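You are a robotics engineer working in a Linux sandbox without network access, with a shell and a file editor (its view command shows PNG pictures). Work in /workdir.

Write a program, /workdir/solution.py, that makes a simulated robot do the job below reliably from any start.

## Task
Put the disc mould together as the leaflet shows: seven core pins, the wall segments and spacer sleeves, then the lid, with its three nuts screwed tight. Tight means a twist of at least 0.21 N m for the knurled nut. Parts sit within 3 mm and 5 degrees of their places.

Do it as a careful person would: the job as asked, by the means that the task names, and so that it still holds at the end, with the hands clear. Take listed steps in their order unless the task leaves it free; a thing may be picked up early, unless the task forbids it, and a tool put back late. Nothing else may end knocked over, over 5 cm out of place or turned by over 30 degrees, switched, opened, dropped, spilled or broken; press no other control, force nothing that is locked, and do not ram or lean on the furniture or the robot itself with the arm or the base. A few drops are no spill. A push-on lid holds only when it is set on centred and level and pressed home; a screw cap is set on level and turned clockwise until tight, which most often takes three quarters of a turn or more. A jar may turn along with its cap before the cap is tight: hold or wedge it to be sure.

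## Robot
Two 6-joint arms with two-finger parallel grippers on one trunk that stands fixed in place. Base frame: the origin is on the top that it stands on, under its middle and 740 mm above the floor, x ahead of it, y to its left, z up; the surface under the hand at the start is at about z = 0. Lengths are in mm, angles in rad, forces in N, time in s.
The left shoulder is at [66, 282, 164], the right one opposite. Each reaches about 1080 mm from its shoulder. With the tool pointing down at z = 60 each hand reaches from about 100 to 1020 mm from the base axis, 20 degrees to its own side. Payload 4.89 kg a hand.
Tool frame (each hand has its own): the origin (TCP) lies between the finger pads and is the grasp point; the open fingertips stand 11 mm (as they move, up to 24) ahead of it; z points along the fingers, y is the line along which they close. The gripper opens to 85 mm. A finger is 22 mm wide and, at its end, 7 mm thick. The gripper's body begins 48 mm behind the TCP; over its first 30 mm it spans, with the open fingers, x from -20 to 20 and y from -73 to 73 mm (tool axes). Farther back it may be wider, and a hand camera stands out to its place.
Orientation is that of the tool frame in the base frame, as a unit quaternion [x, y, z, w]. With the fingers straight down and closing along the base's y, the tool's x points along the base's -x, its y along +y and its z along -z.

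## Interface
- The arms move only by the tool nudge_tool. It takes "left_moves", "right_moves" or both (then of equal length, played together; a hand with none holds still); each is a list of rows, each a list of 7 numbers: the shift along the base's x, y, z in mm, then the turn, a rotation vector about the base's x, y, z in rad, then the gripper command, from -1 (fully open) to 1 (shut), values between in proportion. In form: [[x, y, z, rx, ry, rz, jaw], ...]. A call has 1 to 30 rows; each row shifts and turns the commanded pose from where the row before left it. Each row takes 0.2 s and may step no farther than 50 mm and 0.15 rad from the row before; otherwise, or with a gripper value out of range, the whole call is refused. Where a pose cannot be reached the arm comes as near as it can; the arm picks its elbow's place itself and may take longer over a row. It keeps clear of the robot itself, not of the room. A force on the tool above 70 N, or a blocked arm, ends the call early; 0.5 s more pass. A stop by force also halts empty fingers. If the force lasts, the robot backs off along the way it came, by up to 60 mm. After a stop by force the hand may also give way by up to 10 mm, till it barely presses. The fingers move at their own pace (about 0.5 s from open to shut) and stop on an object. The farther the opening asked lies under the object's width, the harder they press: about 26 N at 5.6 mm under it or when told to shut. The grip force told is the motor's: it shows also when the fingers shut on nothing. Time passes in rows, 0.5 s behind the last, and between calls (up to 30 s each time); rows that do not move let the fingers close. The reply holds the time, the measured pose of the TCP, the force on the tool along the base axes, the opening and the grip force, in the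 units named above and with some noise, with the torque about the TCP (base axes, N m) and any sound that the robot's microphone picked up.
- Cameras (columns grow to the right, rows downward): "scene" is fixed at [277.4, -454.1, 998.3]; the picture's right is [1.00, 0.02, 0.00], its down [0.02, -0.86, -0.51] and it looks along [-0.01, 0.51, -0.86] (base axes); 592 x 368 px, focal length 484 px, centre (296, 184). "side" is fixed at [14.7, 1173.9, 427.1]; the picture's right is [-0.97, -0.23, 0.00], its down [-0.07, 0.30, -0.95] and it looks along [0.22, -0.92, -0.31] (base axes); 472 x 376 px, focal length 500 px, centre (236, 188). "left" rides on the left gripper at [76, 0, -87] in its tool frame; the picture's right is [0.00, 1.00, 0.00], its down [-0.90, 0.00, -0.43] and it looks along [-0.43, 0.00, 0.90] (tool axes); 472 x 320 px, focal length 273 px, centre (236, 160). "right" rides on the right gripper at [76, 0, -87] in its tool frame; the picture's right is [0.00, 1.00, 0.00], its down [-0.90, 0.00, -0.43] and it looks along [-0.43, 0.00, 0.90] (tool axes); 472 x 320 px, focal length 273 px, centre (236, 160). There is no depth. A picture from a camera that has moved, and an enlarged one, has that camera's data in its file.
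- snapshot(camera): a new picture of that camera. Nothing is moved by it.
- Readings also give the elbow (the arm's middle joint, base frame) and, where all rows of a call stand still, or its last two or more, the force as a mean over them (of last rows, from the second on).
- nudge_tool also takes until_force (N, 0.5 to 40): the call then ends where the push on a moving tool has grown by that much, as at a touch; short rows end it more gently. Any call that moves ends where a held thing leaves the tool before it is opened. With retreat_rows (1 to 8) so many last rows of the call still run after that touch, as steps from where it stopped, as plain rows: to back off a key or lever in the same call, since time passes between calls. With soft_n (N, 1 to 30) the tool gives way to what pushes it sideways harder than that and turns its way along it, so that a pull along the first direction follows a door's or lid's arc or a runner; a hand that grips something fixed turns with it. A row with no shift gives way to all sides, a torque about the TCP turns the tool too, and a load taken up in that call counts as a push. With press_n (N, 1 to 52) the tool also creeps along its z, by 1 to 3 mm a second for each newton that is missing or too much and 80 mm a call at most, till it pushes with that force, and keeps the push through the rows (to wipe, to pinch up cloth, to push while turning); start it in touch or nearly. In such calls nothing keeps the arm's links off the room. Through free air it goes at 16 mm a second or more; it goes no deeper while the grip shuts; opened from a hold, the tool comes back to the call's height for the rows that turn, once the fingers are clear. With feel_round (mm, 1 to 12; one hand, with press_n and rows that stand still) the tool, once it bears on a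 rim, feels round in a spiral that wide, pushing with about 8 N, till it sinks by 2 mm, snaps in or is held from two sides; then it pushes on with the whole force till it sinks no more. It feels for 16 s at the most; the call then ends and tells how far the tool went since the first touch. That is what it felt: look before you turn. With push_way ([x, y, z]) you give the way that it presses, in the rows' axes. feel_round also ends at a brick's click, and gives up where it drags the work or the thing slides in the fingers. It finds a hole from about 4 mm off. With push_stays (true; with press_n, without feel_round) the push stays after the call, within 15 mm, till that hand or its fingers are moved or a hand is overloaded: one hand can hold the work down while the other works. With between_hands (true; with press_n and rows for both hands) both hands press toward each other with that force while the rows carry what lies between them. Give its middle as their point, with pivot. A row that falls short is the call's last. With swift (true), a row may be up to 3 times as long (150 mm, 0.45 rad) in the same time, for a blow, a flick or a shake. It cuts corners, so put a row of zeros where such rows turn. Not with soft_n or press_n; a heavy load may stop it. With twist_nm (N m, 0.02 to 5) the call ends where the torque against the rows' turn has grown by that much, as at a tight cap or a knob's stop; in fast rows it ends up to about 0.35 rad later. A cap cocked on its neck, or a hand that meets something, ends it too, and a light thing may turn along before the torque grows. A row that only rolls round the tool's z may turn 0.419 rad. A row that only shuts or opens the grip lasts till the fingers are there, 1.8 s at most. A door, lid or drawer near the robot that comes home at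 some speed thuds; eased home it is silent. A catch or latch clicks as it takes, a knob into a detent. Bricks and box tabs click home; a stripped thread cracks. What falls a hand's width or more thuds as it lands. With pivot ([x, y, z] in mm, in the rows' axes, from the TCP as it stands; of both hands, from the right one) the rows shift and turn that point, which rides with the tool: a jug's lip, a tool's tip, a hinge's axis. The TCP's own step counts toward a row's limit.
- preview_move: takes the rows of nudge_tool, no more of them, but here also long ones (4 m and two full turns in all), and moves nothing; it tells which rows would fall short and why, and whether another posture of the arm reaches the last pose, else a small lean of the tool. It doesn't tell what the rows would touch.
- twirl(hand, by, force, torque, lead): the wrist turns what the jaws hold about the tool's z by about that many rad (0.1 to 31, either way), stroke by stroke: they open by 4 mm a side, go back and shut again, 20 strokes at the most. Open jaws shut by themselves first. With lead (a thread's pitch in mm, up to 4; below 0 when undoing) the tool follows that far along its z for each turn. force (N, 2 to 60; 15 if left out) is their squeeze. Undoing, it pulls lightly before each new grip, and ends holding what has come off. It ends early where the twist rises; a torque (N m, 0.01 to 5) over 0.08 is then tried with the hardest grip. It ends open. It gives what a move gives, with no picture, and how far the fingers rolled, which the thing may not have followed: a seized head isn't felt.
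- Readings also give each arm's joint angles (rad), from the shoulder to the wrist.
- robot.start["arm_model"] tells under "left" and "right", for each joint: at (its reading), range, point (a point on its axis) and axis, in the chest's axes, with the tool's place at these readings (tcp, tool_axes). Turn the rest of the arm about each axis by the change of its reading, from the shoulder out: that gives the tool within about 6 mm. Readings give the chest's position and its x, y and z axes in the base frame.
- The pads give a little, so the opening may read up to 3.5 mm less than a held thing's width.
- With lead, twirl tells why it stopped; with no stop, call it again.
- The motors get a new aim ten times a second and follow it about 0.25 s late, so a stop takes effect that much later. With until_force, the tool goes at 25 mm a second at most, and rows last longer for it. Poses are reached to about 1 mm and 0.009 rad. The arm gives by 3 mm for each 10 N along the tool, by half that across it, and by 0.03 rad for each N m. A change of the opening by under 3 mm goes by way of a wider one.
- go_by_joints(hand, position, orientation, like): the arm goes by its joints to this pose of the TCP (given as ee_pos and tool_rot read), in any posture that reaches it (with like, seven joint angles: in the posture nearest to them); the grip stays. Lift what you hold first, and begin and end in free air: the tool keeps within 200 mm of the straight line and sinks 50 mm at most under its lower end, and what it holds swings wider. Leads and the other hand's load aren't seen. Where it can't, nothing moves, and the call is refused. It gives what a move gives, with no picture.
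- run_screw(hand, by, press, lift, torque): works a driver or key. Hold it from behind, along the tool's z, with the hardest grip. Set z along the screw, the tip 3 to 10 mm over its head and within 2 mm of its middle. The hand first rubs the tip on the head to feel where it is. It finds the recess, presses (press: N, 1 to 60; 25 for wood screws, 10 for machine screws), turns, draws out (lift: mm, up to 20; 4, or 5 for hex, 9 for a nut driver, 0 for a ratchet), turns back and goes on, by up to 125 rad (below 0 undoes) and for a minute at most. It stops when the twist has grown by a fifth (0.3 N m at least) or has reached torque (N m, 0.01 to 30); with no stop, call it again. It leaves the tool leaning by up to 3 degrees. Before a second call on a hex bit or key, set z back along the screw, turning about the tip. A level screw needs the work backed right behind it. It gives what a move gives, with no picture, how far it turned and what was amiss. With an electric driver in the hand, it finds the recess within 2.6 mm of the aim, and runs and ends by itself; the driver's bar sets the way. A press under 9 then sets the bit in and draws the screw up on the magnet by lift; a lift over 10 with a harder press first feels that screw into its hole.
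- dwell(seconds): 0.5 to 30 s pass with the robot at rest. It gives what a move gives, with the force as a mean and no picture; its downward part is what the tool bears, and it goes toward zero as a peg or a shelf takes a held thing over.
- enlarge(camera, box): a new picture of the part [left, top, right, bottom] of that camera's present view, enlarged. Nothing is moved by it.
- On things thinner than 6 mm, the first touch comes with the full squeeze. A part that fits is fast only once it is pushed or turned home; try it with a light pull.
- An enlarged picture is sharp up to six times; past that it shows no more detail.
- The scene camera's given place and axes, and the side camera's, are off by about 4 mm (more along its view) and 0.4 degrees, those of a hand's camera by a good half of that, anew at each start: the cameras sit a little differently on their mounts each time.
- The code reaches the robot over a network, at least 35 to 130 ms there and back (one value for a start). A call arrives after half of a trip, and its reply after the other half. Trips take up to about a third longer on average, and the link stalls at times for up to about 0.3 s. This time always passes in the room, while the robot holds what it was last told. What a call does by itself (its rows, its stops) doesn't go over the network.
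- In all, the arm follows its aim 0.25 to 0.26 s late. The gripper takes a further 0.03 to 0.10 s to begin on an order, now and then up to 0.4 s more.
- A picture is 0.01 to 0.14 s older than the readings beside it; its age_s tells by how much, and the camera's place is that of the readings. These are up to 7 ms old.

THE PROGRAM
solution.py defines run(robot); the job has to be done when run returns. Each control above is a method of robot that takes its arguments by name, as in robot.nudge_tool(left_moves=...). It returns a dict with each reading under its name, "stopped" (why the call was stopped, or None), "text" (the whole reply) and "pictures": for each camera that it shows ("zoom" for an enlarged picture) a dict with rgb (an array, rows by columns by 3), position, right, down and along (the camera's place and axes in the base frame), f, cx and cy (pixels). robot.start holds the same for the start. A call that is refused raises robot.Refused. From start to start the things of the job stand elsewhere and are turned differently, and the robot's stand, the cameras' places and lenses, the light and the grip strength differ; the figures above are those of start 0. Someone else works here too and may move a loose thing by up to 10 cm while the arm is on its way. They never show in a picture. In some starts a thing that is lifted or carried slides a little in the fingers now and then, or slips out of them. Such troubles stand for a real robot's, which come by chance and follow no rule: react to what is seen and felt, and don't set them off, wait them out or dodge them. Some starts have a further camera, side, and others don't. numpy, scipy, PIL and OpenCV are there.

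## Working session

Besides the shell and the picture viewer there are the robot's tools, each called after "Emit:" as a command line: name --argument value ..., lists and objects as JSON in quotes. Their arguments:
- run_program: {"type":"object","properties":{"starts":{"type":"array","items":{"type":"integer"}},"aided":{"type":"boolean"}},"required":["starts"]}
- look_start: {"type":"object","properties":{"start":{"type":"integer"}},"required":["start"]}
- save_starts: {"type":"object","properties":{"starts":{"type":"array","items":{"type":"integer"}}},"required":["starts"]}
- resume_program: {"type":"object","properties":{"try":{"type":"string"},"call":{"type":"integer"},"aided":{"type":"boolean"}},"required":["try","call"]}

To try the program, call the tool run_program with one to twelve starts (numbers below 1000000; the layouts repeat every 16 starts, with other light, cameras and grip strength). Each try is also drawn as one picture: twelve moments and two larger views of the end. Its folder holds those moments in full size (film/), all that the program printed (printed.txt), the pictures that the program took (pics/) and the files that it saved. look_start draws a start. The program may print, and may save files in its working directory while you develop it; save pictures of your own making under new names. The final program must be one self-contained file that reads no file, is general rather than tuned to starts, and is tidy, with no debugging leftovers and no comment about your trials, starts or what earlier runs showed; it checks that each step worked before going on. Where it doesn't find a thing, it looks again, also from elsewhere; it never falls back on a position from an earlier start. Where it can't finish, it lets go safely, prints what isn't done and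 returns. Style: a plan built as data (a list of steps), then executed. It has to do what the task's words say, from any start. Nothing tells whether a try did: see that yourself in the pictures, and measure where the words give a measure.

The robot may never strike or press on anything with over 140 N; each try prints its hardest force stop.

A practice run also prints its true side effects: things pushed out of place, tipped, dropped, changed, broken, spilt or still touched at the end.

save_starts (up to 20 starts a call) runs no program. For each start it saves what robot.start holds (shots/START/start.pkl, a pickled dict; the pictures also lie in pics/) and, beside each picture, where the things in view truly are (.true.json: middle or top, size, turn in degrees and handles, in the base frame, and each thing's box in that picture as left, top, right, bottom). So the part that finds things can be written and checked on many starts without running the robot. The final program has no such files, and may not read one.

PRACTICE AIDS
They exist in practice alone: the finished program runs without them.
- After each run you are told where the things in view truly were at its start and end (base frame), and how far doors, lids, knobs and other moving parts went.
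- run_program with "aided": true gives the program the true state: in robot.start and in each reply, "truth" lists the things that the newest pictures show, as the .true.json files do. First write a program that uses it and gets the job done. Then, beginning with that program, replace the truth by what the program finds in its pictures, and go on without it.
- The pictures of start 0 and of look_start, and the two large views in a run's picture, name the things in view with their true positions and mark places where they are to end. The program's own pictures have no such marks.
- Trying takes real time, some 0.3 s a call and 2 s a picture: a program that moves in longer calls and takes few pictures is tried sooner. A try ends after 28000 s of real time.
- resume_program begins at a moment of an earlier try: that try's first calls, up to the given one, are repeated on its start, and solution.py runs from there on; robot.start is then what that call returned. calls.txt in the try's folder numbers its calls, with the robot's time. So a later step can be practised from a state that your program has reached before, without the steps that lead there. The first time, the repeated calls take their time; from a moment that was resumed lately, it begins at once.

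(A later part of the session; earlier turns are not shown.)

```bash
cd /workdir; cat src/70_job.py; cat dev/rec.py dev/build.sh dev/t_chaos2.py
```

```text
# ---------------------------------------------------------------- the job

STOCK = {"leaflet": 1, "mould": 1, "rack": 1, "lid": 1, "segment": 3, "nut": 3, "sleeve": 3, "pin": 7}
LEAST_SCORE = {"leaflet": 0.78, "mould": 0.84, "rack": 0.72, "lid": 0.65, "segment": 0.74, "nut": 0.66, "sleeve": 0.68}
LEAST_SUPPORT = 0.42
SEATS = {"pin": [pose(hole + UP * HOLE_FLOOR) for hole in HOLES],
         "segment": [flat_pose(0, 0, PLATE_TOP, angle) for angle in STUD_ANGLES],
         "sleeve": [pose(stud + UP * PLATE_TOP) for stud in STUDS],
         "lid": [pose(UP * LID_SEAT)],
         "nut": [pose(stud + UP * NUT_ON_THREAD) for stud in STUDS]}
# How far over its seat a part first meets the mould.
ENTRY = {"pin": DISC_TOP - HOLE_FLOOR, "segment": WALL_HEIGHT, "sleeve": STUD_TOP - PLATE_TOP,
         "lid": STUD_TOP - LID_SEAT, "nut": STUD_TOP - NUT_ON_THREAD}
SEATING_FORCE = {"pin": 8, "segment": 10, "sleeve": 8, "lid": 10, "nut": 5}
# A part that seems no higher than this over its seat is on it.
SEATED = {"pin": 6.0, "segment": 4.0, "sleeve": 6.0, "lid": 3.0, "nut": 3.0}
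# N m. A nut is run down until it bears, then tried with each twist until the pads hold one; 0.21 is asked for.
BEARING_TWIST, TIGHT_TWISTS = 0.15, (0.33, 0.26, 0.235)
# Survey stations for the left arm, mirrored for the right: x, y, z, yaw, lean.
STATIONS = [(330, 90, 480, 90, -10), (330, 300, 480, 90, -10), (330, 510, 480, 90, -10),
            (380, 560, 420, 170, 0), (380, 150, 420, 170, 0)]
MORE_STATIONS = [(520, 300, 440, 20, 0), (520, 620, 440, 20, 0), (200, 720, 400, 230, 0), (200, 120, 400, 130, 0)]
# Views of the disc for calibration: distance, roll, lean, how far aside the disc is.
DISC_VIEWS = [(270, -130, 0, 50), (185, -65, 0, 0), (190, 0, -20, 0), (185, 65, 0, 0), (270, 130, 0, -50)]


class Job:
    def __init__(self, robot):
        self.robot = robot
        self.room = Room(find_wall(robot.start["pictures"]["scene"]) - 15, [Thing("unseen", np.eye(4))])
        self.arms = left, right = [Arm(robot, name, self.room) for name in ("left", "right")]
        left.other, right.other = right, left
        self.active = right
        self.grasp = None
        self.lost = None
        self.mould_poses = {}
        self.survey_views = []

    def use(self, arm, park=PARKS[0]):
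        """Make room for one arm by parking the other."""
        if row_size(arm.other.aim, park_pose(arm.other, park)) > 0.2:
            arm.other.travel(park_pose(arm.other, park))
        self.active = arm

    def seat(self, arm, kind, slot):
        """A part's place, by the mould's pose as this arm's own camera measured it."""
        return self.mould_poses[arm] @ SEATS[kind][slot]

    # ---- finding

    def tour(self, arm, poses, points=None):
        """A picture from each of these poses that the arm can get to."""
        self.use(arm)
        arm.opening = FULL_OPENING
        for T in poses:
            with suppress(NoWay):
                arm.travel(T)
                yield arm, arm.view(points)

    def stations_around(self, arm, point, distance):
        """Free poses from which to see a point, one from each of three sides where there is room."""
        stations = []
        for side in (-120, 0, 120):
            poses = (arm.viewpoint(point, distance, (side + aside) * DEG, lean * DEG)
                     for lean in (10, -10) for aside in (0, -35, 35))
            stations += islice((T for T in poses if pose_cost(arm, PARKS[0], self.room, T, FULL_OPENING, 0) < 1), 1)
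        return stations

    def look_around(self, point, distance, points=None):
        arm = max((self.active, self.active.other), key=lambda arm: len(self.stations_around(arm, point, distance)))
        return list(self.tour(arm, self.stations_around(arm, point, distance), points))

    def survey(self, stations):
        views = []
        for arm in (self.active, self.active.other):
            side = -arm.kinematics.side
            views += self.tour(arm, [pose((x, side * y, z), tool_down(side * yaw * DEG, lean * DEG))
                                     for x, y, z, yaw, lean in stations])
        return views

    def missing(self):
        return [kind for kind, count in STOCK.items() if len(self.room.all(kind)) < count]

    def identify(self, views, kinds=STOCK):
        """Add to the room those missing things that the views show standing."""
        views = [replace(view, camera=view.tool @ CAMERA_MOUNT @ arm.camera_fix) for arm, view in views]
        if self.room.bench is None:
            self.room.bench = Maps(views).bench()
        for kind in kinds:
            if kind in self.missing():
                known = self.room.without(*self.room.all("unseen")).things
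                for score, thing in Maps(views, known).find(kind, STOCK[kind] - len(self.room.all(kind)), self.room.bench):
                    if score > LEAST_SCORE[kind]:
                        self.room.things.append(thing)
                        if kind == "rack":
                            self.room.things += [Thing("pin", thing.pose @ pose((RACK_PITCH * i, 0, RACK_FLOOR)))
                                                 for i in range(-3, 4)]

    def find_everything(self):
        """Look over the whole bench."""
        for arm in self.arms:
            if arm.aim[2, 3] < 375:
                arm.slide(shifted(arm.aim, UP * (380 - arm.aim[2, 3])), 1)
        for stations in (STATIONS, MORE_STATIONS):
            self.survey_views += self.survey(stations)
            self.room.things[:] = self.room.all("unseen")
            self.identify(self.survey_views)
            if not self.missing():
                break
        if {"leaflet", "mould", "rack"} & set(self.missing()):
            raise Trouble(f"did not find: {', '.join(self.missing())}")
        self.room.forget(*self.room.all("unseen"))

    def calibrate(self):
        """Measure the mould closely with each hand's camera, and with it that camera's mount."""
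        mould = self.room.all("mould")[0]
        middle = apply(mould.pose, UP * DISC_TOP)
        for arm in (self.active, self.active.other):
            self.use(arm)
            arm.camera_fix, views = np.eye(4), []
            for distance, roll, lean, aside in DISC_VIEWS:
                T = arm.viewpoint(middle, distance, roll * DEG, lean * DEG)
                with suppress(NoWay):
                    arm.travel(shifted(T, aside * T[:3, 1]))
                    views.append(arm.view(middle + polar(DISC_R + 14, around(8))))
            if len(views) < 3:
                raise Trouble(f"the {arm.name} arm cannot look at the mould")
            arm.camera_fix, self.mould_poses[arm], support = fit_camera(views, mould, self.room)
            if support < 0.5:
                raise Trouble(f"the {arm.name} camera does not show the mould's disc clearly")
            mould.pose = self.mould_poses[arm]
        self.room.things[:] = [mould] + self.room.all("leaflet")
        self.identify(self.survey_views)

    def leads(self, views, kind, near, scope):
        """The likeliest points at which the views show a small part, favouring those within `scope` of a point."""
        known = [replace(thing, kind="rack tabs") if (kind, thing.kind) == ("pin", "rack") else thing
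                 for thing in self.room.things]
        spots = Maps([view for _, view in views], known).spots(kind, self.room.bench)
        spots.sort(key=lambda spot: -spot[0] / (1 + (length((spot[1] - near)[:2]) / scope) ** 2))
        return [np.maximum(point, (-np.inf, -np.inf, 9)) for _, point in spots[:3]]

    def locate(self, kind, point):
        """Look at a point from three sides; if a small part is there, add it to the room as it lies."""
        views = [view for _, view in self.look_around(point, 220, point + 55 * BALL)]
        if len(views) > 1:
            T, support = fit_freely(views, kind, point, self.room)
            if support > LEAST_SUPPORT:
                self.room.things.append(Thing(kind, T, just_found=True))

    def search(self, kind, near):
        """Look for a missing part, first around a point, then over the whole bench."""
        count, tried = len(self.room.all(kind)), []
        for stations in (None, STATIONS + MORE_STATIONS):
            views = self.survey(stations) if stations else self.look_around(np.r_[near[:2], 10], 380)
            if views and kind not in SMALL_PARTS:
                self.identify(views, [kind])
            elif views:
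                for point in self.leads(views, kind, near, 600 if stations else 100) + [near]:
                    if len(self.room.all(kind)) == count and all(length(point - other) > 10 for other in tried):
                        self.locate(kind, point)
                        tried.append(point)
            if len(self.room.all(kind)) > count:
                break

    def measure(self, arm, part):
        """Look closely at a loose part and correct its pose."""
        found, support = fit_resting(arm.view(surroundings(part.kind, part.pose)), part, self.room)
        if support > LEAST_SUPPORT:
            part.pose = found
        elif not part.just_found:
            raise Lost(part, "is not where it was seen")

    def measure_in_hand(self, arm):
        """Look at how the held part lies between the fingers; it may have slid down or tipped."""
        kind = arm.held.kind
        view = arm.view(surroundings(kind, arm.pose @ arm.in_hand))
        frame = pose(apply(view.tool, UP * 12), tool_down(np.arctan2(-view.tool[0, 1], view.tool[1, 1])))
        tip, spin = np.array({"segment": (2, 0.6), "lid": (1.5, 1.5)}.get(kind, (0.7, 0))) * DEG
        found, support = fit_pose(view, kind, view.tool @ arm.in_hand, self.room, frame, (0.8, 0.4, 2, 0.3 * DEG, tip, spin),
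                                  (span(4, 1), 0, span(8, 1) + 5, 0, span(6 * DEG, 2 * DEG), span(2 * spin, DEG)))
        if support > LEAST_SUPPORT:
            arm.in_hand = inverse(view.tool) @ found

    def is_seated(self, arm, part, seat):
        """Look at a part that was set on its seat; unless it is plainly down, look from other sides too."""
        free = 0.5 * DEG * (part.kind not in SMALL_PARTS)
        points, seen = surroundings(part.kind, shifted(seat, 6 * UP)), []
        for _, view in chain([(arm, arm.view(points))], self.tour(arm, self.stations_around(arm, points.mean(0), 220), points)):
            found, support = fit_pose(view, part.kind, seat, self.room.without(part), seat, (0.5, 0.5, 12, free, free, free),
                                      (span(1, 1), span(1, 1), span(14, 1) + 10, 0, 0, 0))
            if support > LEAST_SUPPORT:
                seen.append(found[2, 3] - seat[2, 3])
                if np.median(seen) < SEATED[part.kind]:
                    part.pose = seat
                    return True
        if not seen:
            raise Lost(part, "is not on its seat")
        part.pose = shifted(seat, UP * np.median(seen))
        return False

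    # ---- handling

    def pick(self, part, goals):
        """Take a part up in a way that lets it be set down at one of the goals. False if there is none."""
        for grasp in islice(plan_grasps(self.arms, self.active, self.room, part, goals), 12):
            arm = grasp.arm
            with suppress(NoWay):
                self.use(arm, grasp.park)
                arm.opening = grasp.opening
                arm.travel(backed_off(grasp.tool(part.pose), STANDOFF))
                self.measure(arm, part)
                T = grasp.tool(part.pose)
                if (pose_cost(arm, grasp.park, self.room, T, grasp.opening, LIFT) < np.inf
                        and arm.reaches([backed_off(T, 40), T, shifted(T, UP * LIFT)])):
                    self.close_on(arm, T, part, grasp.width)
                    miss = inverse(arm.tool) @ T
                    miss = pose(miss[:3, 3] * (1, 0, 1), turn(turn_between(np.eye(4), miss) * (0, 1, 0)))
                    self.grasp, part.just_found = grasp, False
                    arm.held, arm.in_hand, arm.grip_width = part, miss @ grasp.in_hand, grasp.width
                    self.room.forget(part)
                    if not arm.slide_to_first([shifted(arm.aim, UP * height) for height in (65, 45)], 0.4):
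                        arm.slide(shifted(arm.aim, UP * LIFT), 0.4)
                    return True
        return False

    def close_on(self, arm, T, part, width):
        """Go in along the fingers and shut them; back out if they meet something or find nothing."""
        start, opening = arm.aim, arm.opening
        arm.slide(backed_off(T, 48), 0.3)
        touched = any(arm.creep(arm.corrected(backed_off(T, gap)), 6) for gap in (20, 0))
        if not touched or length(arm.tool[:3, 3] - T[:3, 3]) < 2:
            arm.set_opening(0)
            if abs(arm.width - width) < 2.5:
                return
            arm.set_opening(opening)
        arm.slide(start)
        raise Lost(part, "was not between the fingers")

    def carry_over(self, goals):
        """Carry the held part to above the handiest of the goals, and give that goal."""
        arm = self.active
        _, goal = best_goal(replace(self.grasp, in_hand=arm.in_hand), self.room, goals)
        if goal is None:
            raise NoWay(f"no room to set the {arm.held.kind} down")
        arm.travel(shifted(goal @ inverse(arm.in_hand), UP * hover_height(goal)))
        return goal

    def lower(self, arm, goal):
        """Lower the held part onto its seat, feeling for the way in where it catches. True once it is there."""
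        kind = arm.held.kind
        T = goal @ inverse(arm.in_hand)
        if not any(arm.creep(arm.corrected(shifted(T, UP * (ENTRY[kind] + gap))), 5) for gap in (9, 6, 3)):
            arm.creep(arm.corrected(shifted(T, -3 * UP)), SEATING_FORCE[kind], 3)
        if arm.tool[2, 3] - T[2, 3] > SEATED[kind]:
            arm.feel_in(SEATING_FORCE[kind])
        return arm.tool[2, 3] - T[2, 3] < SEATED[kind]

    def let_go(self, arm):
        """Open the fingers where the held part is, and back off."""
        part, arm.held = arm.held, None
        part.pose = arm.tool @ arm.in_hand
        if part.kind in SMALL_PARTS:
            part.pose = settled(part.kind, part.pose)
        self.room.things.append(part)
        arm.set_opening(release_opening(arm.grip_width))
        arm.slide(backed_off(arm.aim, STANDOFF))

    def put_down(self):
        """Set the held part down on a free spot or, failing that, on what is under it."""
        arm, part = self.active, self.active.held
        for goals in resting_places((arm, arm.other), self.room, part.kind):
            with suppress(NoWay):
                goal = self.carry_over(goals)
                arm.creep(shifted(goal @ inverse(arm.in_hand), 12 * UP), 5)
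                break
        any(arm.creep(shifted(arm.aim, -45 * UP), 3, 1.5) for _ in range(10))
        self.let_go(arm)

    def move_aside(self, part):
        """Move a part to a free spot, standing if that can be done. False if it cannot be taken."""
        arms = sorted(self.arms, key=lambda arm: length(arm.kinematics.foot - part.middle))
        if not any(self.pick(part, goals) for goals in resting_places(arms, self.room.without(part), part.kind)):
            return False
        self.put_down()
        return True

    def fetch(self, kind, seat):
        """Take up a loose part for a seat. A fallen one is stood up first; where there is no way to
        take any, one of them, or else a neighbour, is moved to a free spot."""
        for _ in range(5):
            if not self.room.loose(kind):
                self.search(kind, seat[:3, 3])
            if not self.room.loose(kind):
                raise Gone(f"did not find a loose {kind}")
            parts = sorted(self.room.loose(kind), key=lambda part: length(part.middle - seat[:3, 3]))
            if any(self.move_aside(part) for part in parts if part.fallen):
                continue
            if any(self.pick(part, variants(kind, seat)) for part in parts if not part.fallen):
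                return
            neighbours = sorted((other for other in self.room.loose(*BULK) if other not in parts),
                                key=lambda other: other.distance(parts[0].middle))
            if not any(self.move_aside(part) for part in [part for part in parts if not part.fallen] + neighbours[:2]):
                break
        raise NoWay(f"found no way to take a {kind}")

    def insert(self, kind, slot):
        """Fetch a part, lower it onto its seat, let go and see that it is there."""
        self.fetch(kind, self.seat(self.active, kind, slot))
        arm, part = self.active, self.active.held
        for _ in range(3):
            goal = self.carry_over(variants(kind, self.seat(arm, kind, slot)))
            self.measure_in_hand(arm)
            if self.lower(arm, goal):
                break
            arm.slide(shifted(arm.aim, UP * (ENTRY[kind] + 5)), 0.3)
        else:
            raise Trouble(f"the {kind} does not go in")
        self.let_go(arm)
        if not self.is_seated(arm, part, goal):
            raise Trouble(f"the {kind} stands off its seat")
        return part

    def occupant(self, kind, slot):
        """The part that is known to be on a seat, if any is."""
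        seated = Thing(kind, self.seat(self.active, kind, slot))
        for part in self.room.all(kind):
            offset = part.middle - seated.middle
            if (part.placed or part.just_found) and not part.fallen and length(offset[:2]) < 4 and offset[2] < SEATED[kind]:
                return part
        return None

    def fit_part(self, kind, slot):
        """See to it that a part is on its seat."""
        part = self.occupant(kind, slot) or self.insert(kind, slot)
        part.placed = True
        return part

    def tighten(self, slot):
        """Run a nut down its stud and tighten it. One that bound on the way down is first turned back."""
        nut, arm = self.fit_part("nut", slot), self.active
        seat = self.mould_poses[arm] @ pose(STUDS[slot] + UP * NUT_SEAT)
        bearing = arm.kinematics.stance(pose(seat[:3, 3], tool_down()))[0]
        hold = Hold(seat[:3, 3], bearing, nut.pose[2, 3] + FINGER_LEVEL["nut"] + 1, GRIP_WIDTH["nut"])
        T = hold.tool(0)
        self.use(arm)
        arm.opening = release_opening(hold.width)
        arm.travel(backed_off(T, STANDOFF))
        arm.view()
        self.close_on(arm, T, nut, hold.width)
        if nut.bound:
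            arm.twirl(by=-2 * np.pi, lead=-NUT_LEAD)
        bears = any(arm.twirl(by=31, lead=NUT_LEAD, torque=BEARING_TWIST) for _ in range(4))
        twist = next((twist for twist in TIGHT_TWISTS if bears and arm.twirl(by=1.5, torque=twist)), None)
        arm.slide(backed_off(arm.aim, STANDOFF))
        down = self.is_seated(arm, nut, seat)
        nut.bound = bool(twist) and not down
        if not (twist and down):
            raise Trouble("the nut is not tight on the lid")
        print(f"nut {slot + 1} is down and holds a twist of {twist} N m")

    def recover(self):
        """After trouble: put down what is held, draw back, and find what was lost."""
        arm = self.active
        if arm.held:
            self.put_down()
        elif arm.aim[2, 3] < 130:
            arm.slide_to_first([backed_off(arm.aim, STANDOFF), shifted(arm.aim, UP * STANDOFF), backed_off(arm.aim, 40)])
        if self.lost:
            part, self.lost = self.lost, None
            self.room.forget(part)
            self.search(part.kind, part.middle)

    def withdraw(self):
        """Take the hands clear of the work."""
        self.lost = None
        self.recover()
        self.active.travel(park_pose(self.active, PARKS[0]))


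@dataclass
class Step:
    aim: str
    action: callable
    arguments: tuple = ()
    tries: int = 7


PLAN = [Step("find the parts", Job.find_everything, tries=2),
        Step("measure the mould", Job.calibrate, tries=2),
        *(Step(f"fit {kind} {slot + 1}", Job.fit_part, (kind, slot))
          for kind in ("pin", "segment", "sleeve", "lid") for slot in range(STOCK[kind])),
        *(step for slot in range(STOCK["nut"]) for step in (Step(f"put nut {slot + 1} on", Job.fit_part, ("nut", slot)),
                                                            Step(f"tighten nut {slot + 1}", Job.tighten, (slot,))))]
WITHDRAW = Step("take the hands clear", Job.withdraw, tries=3)


def carry_out(job, step):
    """Try a step until it has worked; False if it has not."""
    for attempt in range(step.tries):
        try:
            if attempt:
                job.recover()
            step.action(job, *step.arguments)
            return True
        except (Trouble, job.robot.Refused) as trouble:
            print(f"{step.aim}: {trouble}")
            if isinstance(trouble, Lost):
                job.lost = trouble.part
            if isinstance(trouble, Gone):
                break
    return False


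def run(robot):
    job = Job(robot)
    steps = list(PLAN)
    while steps and carry_out(job, steps[0]):
        steps.pop(0)
    if not carry_out(job, WITHDRAW):
        steps.append(WITHDRAW)
    print("Not done: " + ", ".join(step.aim for step in steps) if steps else "The mould is together and its nuts are tight.")


# ---- dev recorder
import pickle, builtins, traceback
REC = []
TRUTH = {}
LOG = open('log.txt', 'w')
NOW = [0.0]
def note(*a):
    LOG.write(f'{NOW[0]:6.1f} {NCALL[0]:4d} ' + ' '.join(str(np.round(x, 2)) if isinstance(x, (np.ndarray, float)) else str(x) for x in a) + '\n'); LOG.flush()
NCALL = [0]; LASTF = [0]
class Spy:
    def __init__(self, robot):
        self._r = robot; self.start = robot.start; self.Refused = robot.Refused
    def __getattr__(self, name):
        f = getattr(self._r, name)
        def call(**k):
            NCALL[0] += 1
            r = f(**k)
            if 'time' in r: NOW[0] = r['time']
            if 'left_finger_force' in r: LASTF[0] = max(r['left_finger_force'], r['right_finger_force'])
            if 'truth' in r: TRUTH['now'] = r['truth']
            if name == 'twirl': note('twirl', k.get('torque'), r['fingers rolled'], r.get('strokes'), np.array(r[k['hand'] + '_ee_pos']), r[k['hand'] + '_wrist_torque'])
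            if 'feel_round' in k: note('FEEL', np.array(r[[x for x in k if 'moves' in x][0][:-6] + '_ee_pos']), np.array(r[[x for x in k if 'moves' in x][0][:-6] + '_contact_force']), r['text'][:420].replace('\n', ' | '))
            if r.get('heard'): note('HEARD', r['heard'])
            if r.get('stopped') and 'as much as was asked' not in r['stopped']: note('STOP', name, r['stopped'][:150])
            return r
        return call
_view = Arm.view
def _spy_view(self, *a, **k):
    v = _view(self, *a, **k)
    import inspect
    REC.append(dict(view={k: getattr(v, k) for k in ('picture', 'camera', 'tool', 'opening', 'robot')}, arm=self.name, fn=[f.function for f in inspect.stack()[1:4]], t=NOW[0], call=NCALL[0], truth=TRUTH.pop('now', None),
                    held=self.held and self.held.kind, in_hand=self.in_hand, fix=self.camera_fix, ee=self.pose, wall=self.room.wall,
                    things=[(t.kind, t.pose.copy(), t.placed) for t in self.room.things]))
    return v
Arm.view = _spy_view
_print = print
def print(*a): note('PRINT', *a); _print(*a)
def wrap_fn(owner, name, show):
    f = getattr(owner, name) if owner else globals()[name]
    def g(*a, **k):
        r = f(*a, **k); show(r, *a, **k); return r
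    setattr(owner, name, g) if owner else globals().__setitem__(name, g)
def six(T): return np.r_[T[:3, 3], Rotation.from_matrix(T[:3, :3]).as_rotvec() / DEG]
def show_fit(r, view, kind, T, room, frame, spread, ranges):
    import inspect
    REC[-1].setdefault('fits', []).append(dict(kind=kind, T=T, found=r[0], support=r[1], frame=frame, spread=spread))
    if kind != 'mould': note('fit', f'#{len(REC)-1}', inspect.stack()[2].function, kind, r[0][:3, 3], 'change', six(inverse(frame) @ r[0] @ inverse(T) @ frame), 'support', r[1], nearest_truth(kind, Thing(kind, r[0]).middle, 1) or '')
wrap_fn(None, 'fit_pose', show_fit)
wrap_fn(None, 'fit_camera', lambda r, *a: note('camera', six(r[0]), 'mould', six(r[1]), r[2]))
wrap_fn(Arm, 'creep', lambda r, a, goal, *k: note('creep', a.name, 'touch' if r else 'free', 'at', a.tool[:3, 3], 'pose-aim', a.pose[:3, 3] - a.aim[:3, 3], 'F', a.force))
wrap_fn(Arm, 'set_opening', lambda r, a, w: note('grip', w, a.width, LASTF[0]))
wrap_fn(Job, 'identify', lambda r, j, v, *k: note('identify', len(v), 'missing', j.missing(), [(t.kind[:2], *np.round(t.middle).astype(int).tolist()) for t in j.room.things if not t.placed and (t.kind != 'pin' or tilt_of(t.pose) > .1)]))
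wrap_fn(Job, 'pick', lambda r, j, p, g: note('picked', p.kind, j.active.name, 'lean', float(np.arcsin(-j.active.aim[2, 0]) / DEG), 'cost', float(j.grasp.cost), 'w', j.grasp.width) if r else note('no pick', p.kind, p.middle))
NAME = {'pin': 'core pin', 'segment': 'wall segment', 'sleeve': 'spacer sleeve', 'lid': 'mould lid', 'nut': 'knurled nut'}
def nearest_truth(kind, point, back=3):
    ts = [t for r in REC[-back:] for t in r['truth'] or [] if t['name'] == NAME[kind]]
    t = min(ts, key=lambda t: length(np.array(t['centre']) - point), default=None)
    return t and f"truth {t['centre']} t{t['tilt']}"
def show_free(r, views, kind, point, room):
    REC[-1]['free'] = dict(kind=kind, point=point, n=len(views), found=r[0], support=r[1])
    note('FREE', f'#{len(REC)-1}', kind, len(views), 'at', point, 'support', r[1], *(() if r[0] is None else (Thing(kind, r[0]).middle, 'tilt', tilt_of(r[0]) / DEG)), nearest_truth(kind, point))
wrap_fn(None, 'fit_freely', show_free)
wrap_fn(Job, 'leads', lambda r, j, v, kind, near, scope: note('LEADS', f'#{len(REC)-1}', kind, len(v), 'near', near, [p.tolist() for p in r]))
wrap_fn(Job, 'let_go', lambda r, j, a: note('let go', j.room.things[-1].kind, j.room.things[-1].middle, 'tilt', tilt_of(j.room.things[-1].pose) / DEG, 'lean', float(np.arcsin(-a.aim[2, 0]) / DEG)))
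_lower = Job.lower
def _spy_lower(j, arm, goal):
    r = _lower(j, arm, goal); note('lower', r, 'off', six(inverse(goal) @ arm.tool @ arm.in_hand)); return r
Job.lower = _spy_lower
_carry = carry_out
def carry_out(job, step):
    note('==', step.aim); r = _carry(job, step); pickle.dump(REC, open('log.pkl', 'wb')); return r
_run = run
def run(robot):
    np.set_printoptions(precision=2, suppress=True, linewidth=200)
    try: _run(Spy(robot))
    except Exception: note(traceback.format_exc()); print(traceback.format_exc()[-400:])
    finally: pickle.dump(REC, open('log.pkl', 'wb'))
#!/bin/bash
# dev/build.sh            -> final solution.py
# dev/build.sh x.py ...   -> src + the given dev files
cd /workdir; cat src/*.py "$@" > solution.py; python -m py_compile solution.py


# ---- dev: deliberate drops over the mould
import random
DROPS = []
_travel2 = Arm.travel
def _drop_travel(arm, goal):
    import inspect
    if not (arm.held and arm.held.kind in DROPS and [f.function for f in inspect.stack()[1:3]] == ['carry_over', 'insert']):
        return _travel2(arm, goal)
    DROPS.remove(arm.held.kind)
    poses = [T for leg in arm.find_way(goal) for run in eased(leg) for T in run]
    mould = arm.room.all('mould')[0].pose[:3, 3]
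    reach = {'segment': 150, 'lid': 200}.get(arm.held.kind, 125)
    inside = [i for i, T in enumerate(poses) if length((Thing(arm.held.kind, T @ arm.in_hand).middle - mould)[:2]) < reach]
    stop = random.choice(inside or [len(poses) - 1])
    for i in range(0, stop + 1, 25): arm.send(poses[i:min(i + 25, stop + 1)])
    part, arm.held = arm.held, None
    part.pose = shifted(part.pose, (arm.pose[:3, 3] - part.middle) * (1, 1, 0))
    note('DROP', part.kind, arm.pose[:3, 3] - mould, 'to go', length(arm.pose[:3, 3] - goal[:3, 3]))
    arm.opening = release_opening(arm.grip_width); arm.send([arm.aim]); arm.send([shifted(arm.aim, UP * 10 * i) for i in (1, 2, 3, 3)])
    arm.view(); REC[-1]['dropped'] = part.kind
    raise Lost(part, 'was dropped on purpose')
Arm.travel = _drop_travel
def dropped_fit(job, kind, slot, armed):
    if armed: DROPS.append(kind); armed.clear()
    job.fit_part(kind, slot)
def choose(job):
    seed = int(abs(job.robot.start['right_contact_force'][0] * 1e3 + job.room.wall * 77)); random.seed(seed)
    m = job.mould_poses[job.active][:2, 3]
    key = (round(m[0] / 10) * 10, round(m[1] / 50) * 50)
    MODE[0] = {(380, 200): 'segment', (330, -50): 'pin', (380, 100): 'sleeve', (330, 0): 'lid', (380, 0): 'segment', (380, -200): 'pin', (380, -100): 'sleeve', (380, 150): 'lid'}[key]
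    note('MODE', MODE[0])
MODE = [None]
def maybe(job, kind, slot, armed):
    order = ['pin', 'segment', 'sleeve', 'lid', 'nut']
    if order.index(kind) >= order.index(MODE[0]) and (kind != 'pin' or slot in (2, 4, 6)) and (kind != 'nut' or slot < 2): dropped_fit(job, kind, slot, armed)
    else: job.fit_part(kind, slot)
PLAN = PLAN[:2] + [Step('choose', choose)] + [Step(f'fit {k} {s + 1}', maybe, (k, s, [1]), 4) for k in ('pin', 'segment', 'sleeve', 'lid', 'nut') for s in range(STOCK[k] - (k == 'nut'))]
```

```bash
cd /workdir/dev; cat ed.py; cat lib.py; cat e1.py; cat h3.py; cat a5.py | head -60; cat d5.py | head -50; ls ../runs | tr '\n' ' '
```

```text
def sub(f,a,b,n=1):
    f='/workdir/src/'+f
    s=open(f).read(); assert s.count(a)>=1,(f,a); open(f,'w').write(s.replace(a,b) if n==0 else s.replace(a,b,n))
def cut(f,start,end,new):
    """replace from the line that starts with `start` up to (not including) `end`"""
    f='/workdir/src/'+f
    s=open(f).read(); i=s.index(start); j=s.index(end,i+1) if end else len(s); open(f,'w').write(s[:i]+new+s[j:])
import sys,glob,pickle,time,os; sys.path.insert(0,'/workdir/dev')
exec(''.join(open(f).read() for f in sorted(glob.glob('/workdir/src/*.py'))))
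from v import sheet
np.set_printoptions(precision=2,suppress=True,linewidth=200)
def latest(s,name='log.pkl'): return sorted(glob.glob(f'/workdir/runs/*_start{s}/{name}'))[-1]
def views_of(rec): return [View(**d) for d in rec]
import json
KIND={'core pin':'pin','wall segment':'segment','spacer sleeve':'sleeve','mould lid':'lid','knurled nut':'nut','leaflet':'leaflet'}
def truth_pose(t):
    k=KIND.get(t['name']); c=np.array(t['centre'],float); a=(t['yaw']+90)*DEG
    if k=='segment': c=c-polar(64,a)
    if k=='lid': c=c-polar(18.3,a)
    return k,flat_pose(c[0],c[1],t['foot_top_z'][0],a)
def truth_start(s):
    out=[]
    for f in glob.glob(f'/workdir/shots/{s%16}/pics/*.true.json'):
        for t in json.load(open(f))['things']:
            k,T=truth_pose(t)
            if k and not any(kk==k and length(TT[:3,3]-T[:3,3])<5 for kk,TT in out): out.append((k,T))
    return out
from lib import *
def load(run):
    return pickle.load(open(f'/workdir/runs/{run}/log.pkl','rb'))
def room_of(r): return Room(r['wall'],[Thing(*t) for t in r['things']])
def draw(v,kind,T,room,col=(255,0,0),k=1.0):
    im=cv2.resize(np.uint8(255*(v.picture['rgb']/255.)**0.8),None,fx=k,fy=k,interpolation=cv2.INTER_CUBIC)
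    pts,_=visible_edges(v,kind,T,room)
    for q in (v.project(apply(T,pts))+0.5)*k-0.5: cv2.circle(im,tuple(np.round(q).astype(int)),1,col,-1)
    return im
if __name__=='__main__':
    rec=load('019_start2'); ims=[]
    for i,r in enumerate(rec):
        if 'calibrate' in r['fn']:
            f=r['fits'][0] if 'fits' in r else None
            print(i,r['arm'],len(r.get('fits',[])))
    for i in range(15,20):
        r=rec[i]; v=View(**r['view']); f=rec[19]['fits'][i-15]; room=room_of(r); room=room.without(*room.all('mould'))
        print(f['support'],f['found'][:3,3],yaw_of(f['found'])/DEG, yaw_of(f['T'])/DEG)
        ims.append(draw(v,'mould',f['found'],room))
    sheet(ims,3,'/tmp/a.png',1)
from e1 import *
def load_cases(stage, kinds):
    for c in pickle.load(open('/workdir/dev/cases.pkl', 'rb')):
        if c['stage'] == stage and c['kind'] in kinds:
            c['views'] = [View(**v) for v in c['views']]; c['room'] = room_of(c); yield c
if __name__ == '__main__':
    half = int(sys.argv[1]); kinds=sys.argv[2].split(',')
    for n, c in enumerate(load_cases('close' if kinds[0] in SMALL_PARTS else 'wide', kinds)):
        dist = min([length((t[0] - c['near'])[:2]) for t in c['truth']]+[999])
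        if n % 2 != half or (dist > 70 and n % 5 and kinds[0] in SMALL_PARTS) or len(c['views'])<2: continue
        t0 = time.time(); T,s = Hunt(c['views'], c['kind'], c['room']).best(c['near']); k=c['kind']
        t=min(c['truth'],key=lambda t:length(Thing(k,T).middle-t[0]),default=None) if T is not None else None
        e=length(Thing(k,T).middle-t[0]) if t else 99
        extra=f" yaw{yaw_of(T)/DEG:.0f}/{t[2]['yaw']+90:.0f} mid{Thing(k,T).middle.round()}" if t and k not in SMALL_PARTS else ''
        print(k[:3],'T' if dist<(60 if k in SMALL_PARTS else 160) else 'F',f"{s:.2f}",f"e{e:.1f} t{tilt_of(T)/DEG:.0f}/{t[1]} z{t[0][2]:.0f}" if e<20 or k not in SMALL_PARTS and t else 'MISS' if dist<60 else '',f"{c['run'][1:].replace('start','')}#{c['i']} {time.time()-t0:.0f}s"+extra,flush=True)
from lib import *
from fake import Fake
import itertools
def world(s):
    f=f'dev/world{s}.pkl'
    if not os.path.exists(f):
        R=pickle.load(open(f'runs/010_start{s}/log.pkl','rb')); V=[View(**r['view']) for r in R]; known=[]; B=Maps(V).bench()
        for kind,n in (('leaflet',1),('mould',1),('rack',1),('lid',1),('segment',3),('nut',3),('sleeve',3)):
            known+=[th for sc,th in Maps(V,known).find(kind,n,B)]
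            if kind=='rack': known+=[Thing('pin',known[-1].pose@pose((38*i,0,5))) for i in range(-3,4)]
        for th in known:
            c=[T for k,T in truth_start(s) if k==th.kind!='leaflet' and length(T[:2,3]-th.pose[:2,3])<12]
            if c: th.pose=c[0]
        pickle.dump((B,[(t.kind,t.pose) for t in known]),open(f,'wb'))
    B,L=pickle.load(open(f,'rb')); return Room(B[1,0]-15,[Thing(*x) for x in L],B)
if __name__=='__main__':
  for s in map(int,sys.argv[1:]):
    room=world(s); f=Fake(s); L,R=Arm(f,'left',room),Arm(f,'right',room); L.other,R.other=R,L; M=room.all('mould')[0].pose; active=R; print(s,end=': '); t0=time.time()
    slots={'pin':[M@pose(h+UP*4) for h in HOLES],'segment':[M@flat_pose(0,0,14,a) for a in STUD_ANGLES],'sleeve':[M@pose(h+UP*14) for h in STUDS],'lid':[M@pose(UP*50)],'nut':[M@pose(h+UP*64.5) for h in STUDS]}
    for kind in slots:
        for G,part in zip(slots[kind],room.all(kind)):
            g=next(plan_grasps((L,R),active,room,part,variants(kind,G)),None); tag=''
            if g is None: g=next(plan_grasps((L,R),active,room,part,None),None); tag='RELAY'
            if g is None: print(f'NONE-{kind}{part.pose[:2,3].round()}',end=' ')
            else:
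                T=g.tool(part.pose); active=g.arm
                print(f"{tag}{kind[:2]}{g.arm.name[0].upper()}{'' if g.park==PARKS[0] else 'p%d'%PARKS.index(g.park)}{np.arcsin(-T[2,0])/DEG:.0f}/{g.cost:.1f}",end=' ')
            part.pose=G; part.placed=True
    print(round(time.time()-t0),'s')
# offline: can fallen parts be taken and stood up?
import os; os.chdir('/workdir')
from a5 import *
rng=np.random.default_rng(int(sys.argv[1]))
for s in map(int,sys.argv[2:]):
  for kind,tilt in (('nut',180),('pin',90)):
    room=world(s); f=Fake(s); L,R=Arm(f,'left',room),Arm(f,'right',room); L.other,R.other=R,L
    part=room.all(kind)[rng.integers(len(room.all(kind)))]; c0=part.middle
    for _ in range(200):
        c=c0+np.r_[rng.normal(size=2)*(30 if tilt!=40 else 0),0]; h=rng.uniform(0,6.28); c[2]=middle_height(kind,tilt*DEG)
        if kind=='pin' and room.all('rack')[0].distance(np.r_[c[:2],10])<-3: c[2]=26 if tilt==90 else 38
        T=settled(kind,lying_pose(kind,c,h,tilt*DEG))
        if room.without(part,*(room.all('rack') if tilt==40 else [])).gaps(apply_to_spheres(T,BULK[kind])).min()>-(1.2): break
    part.pose=T; t0=time.time(); out=f'{s} {kind} t{tilt} {c.round()}'
    for move in range(3):
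        for k,goals in enumerate(resting_places((L,R) if part.middle[1]>0 else (R,L),room.without(part),kind)):
            g=next(plan_grasps((L,R),R,room,part,goals),None)
            if g: break
        if not g: out+=' NONE'; break
        c,goal=best_goal(g,room.without(part),goals)
        lean=lambda T: np.arcsin(-T[2,0])/DEG
        out+=f' | set{k} {g.arm.name[0]} w{g.width:.0f} {lean(g.tool(part.pose)):.0f}>{lean(g.tool(goal)):.0f} c{g.cost:.1f} at{goal[:2,3].round()}'
        part.pose=settled(kind,goal)
        if not part.fallen: break
    print(out,f'{time.time()-t0:.0f}s',flush=True)
002_start1 003_start0 004_start0 005_start0 006_start0 007_start0 007_start14 007_start2 007_start9 008_start16 009_start0 010_start0 010_start1 010_start10 010_start11 010_start12 010_start14 010_start15 010_start2 010_start3 010_start5 010_start7 010_start9 011_start10 012_start0 012_start17 012_start18 012_start19 012_start20 012_start22 012_start24 012_start25 012_start28 012_start29 013_start13 013_start21 013_start23 013_start4 013_start6 013_start8 014_start1 014_start10 014_start12 014_start2 014_start3 014_start5 014_start7 014_start9 015_start32 015_start33 015_start34 015_start35 015_start37 015_start39 015_start41 015_start42 015_start43 015_start44 015_start46 015_start47 016_start32 016_start33 016_start34 016_start44 017_start32 018_start32 019_start0 019_start1 019_start10 019_start11 019_start12 019_start15 019_start17 019_start2 019_start3 019_start5 019_start7 019_start9 
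```

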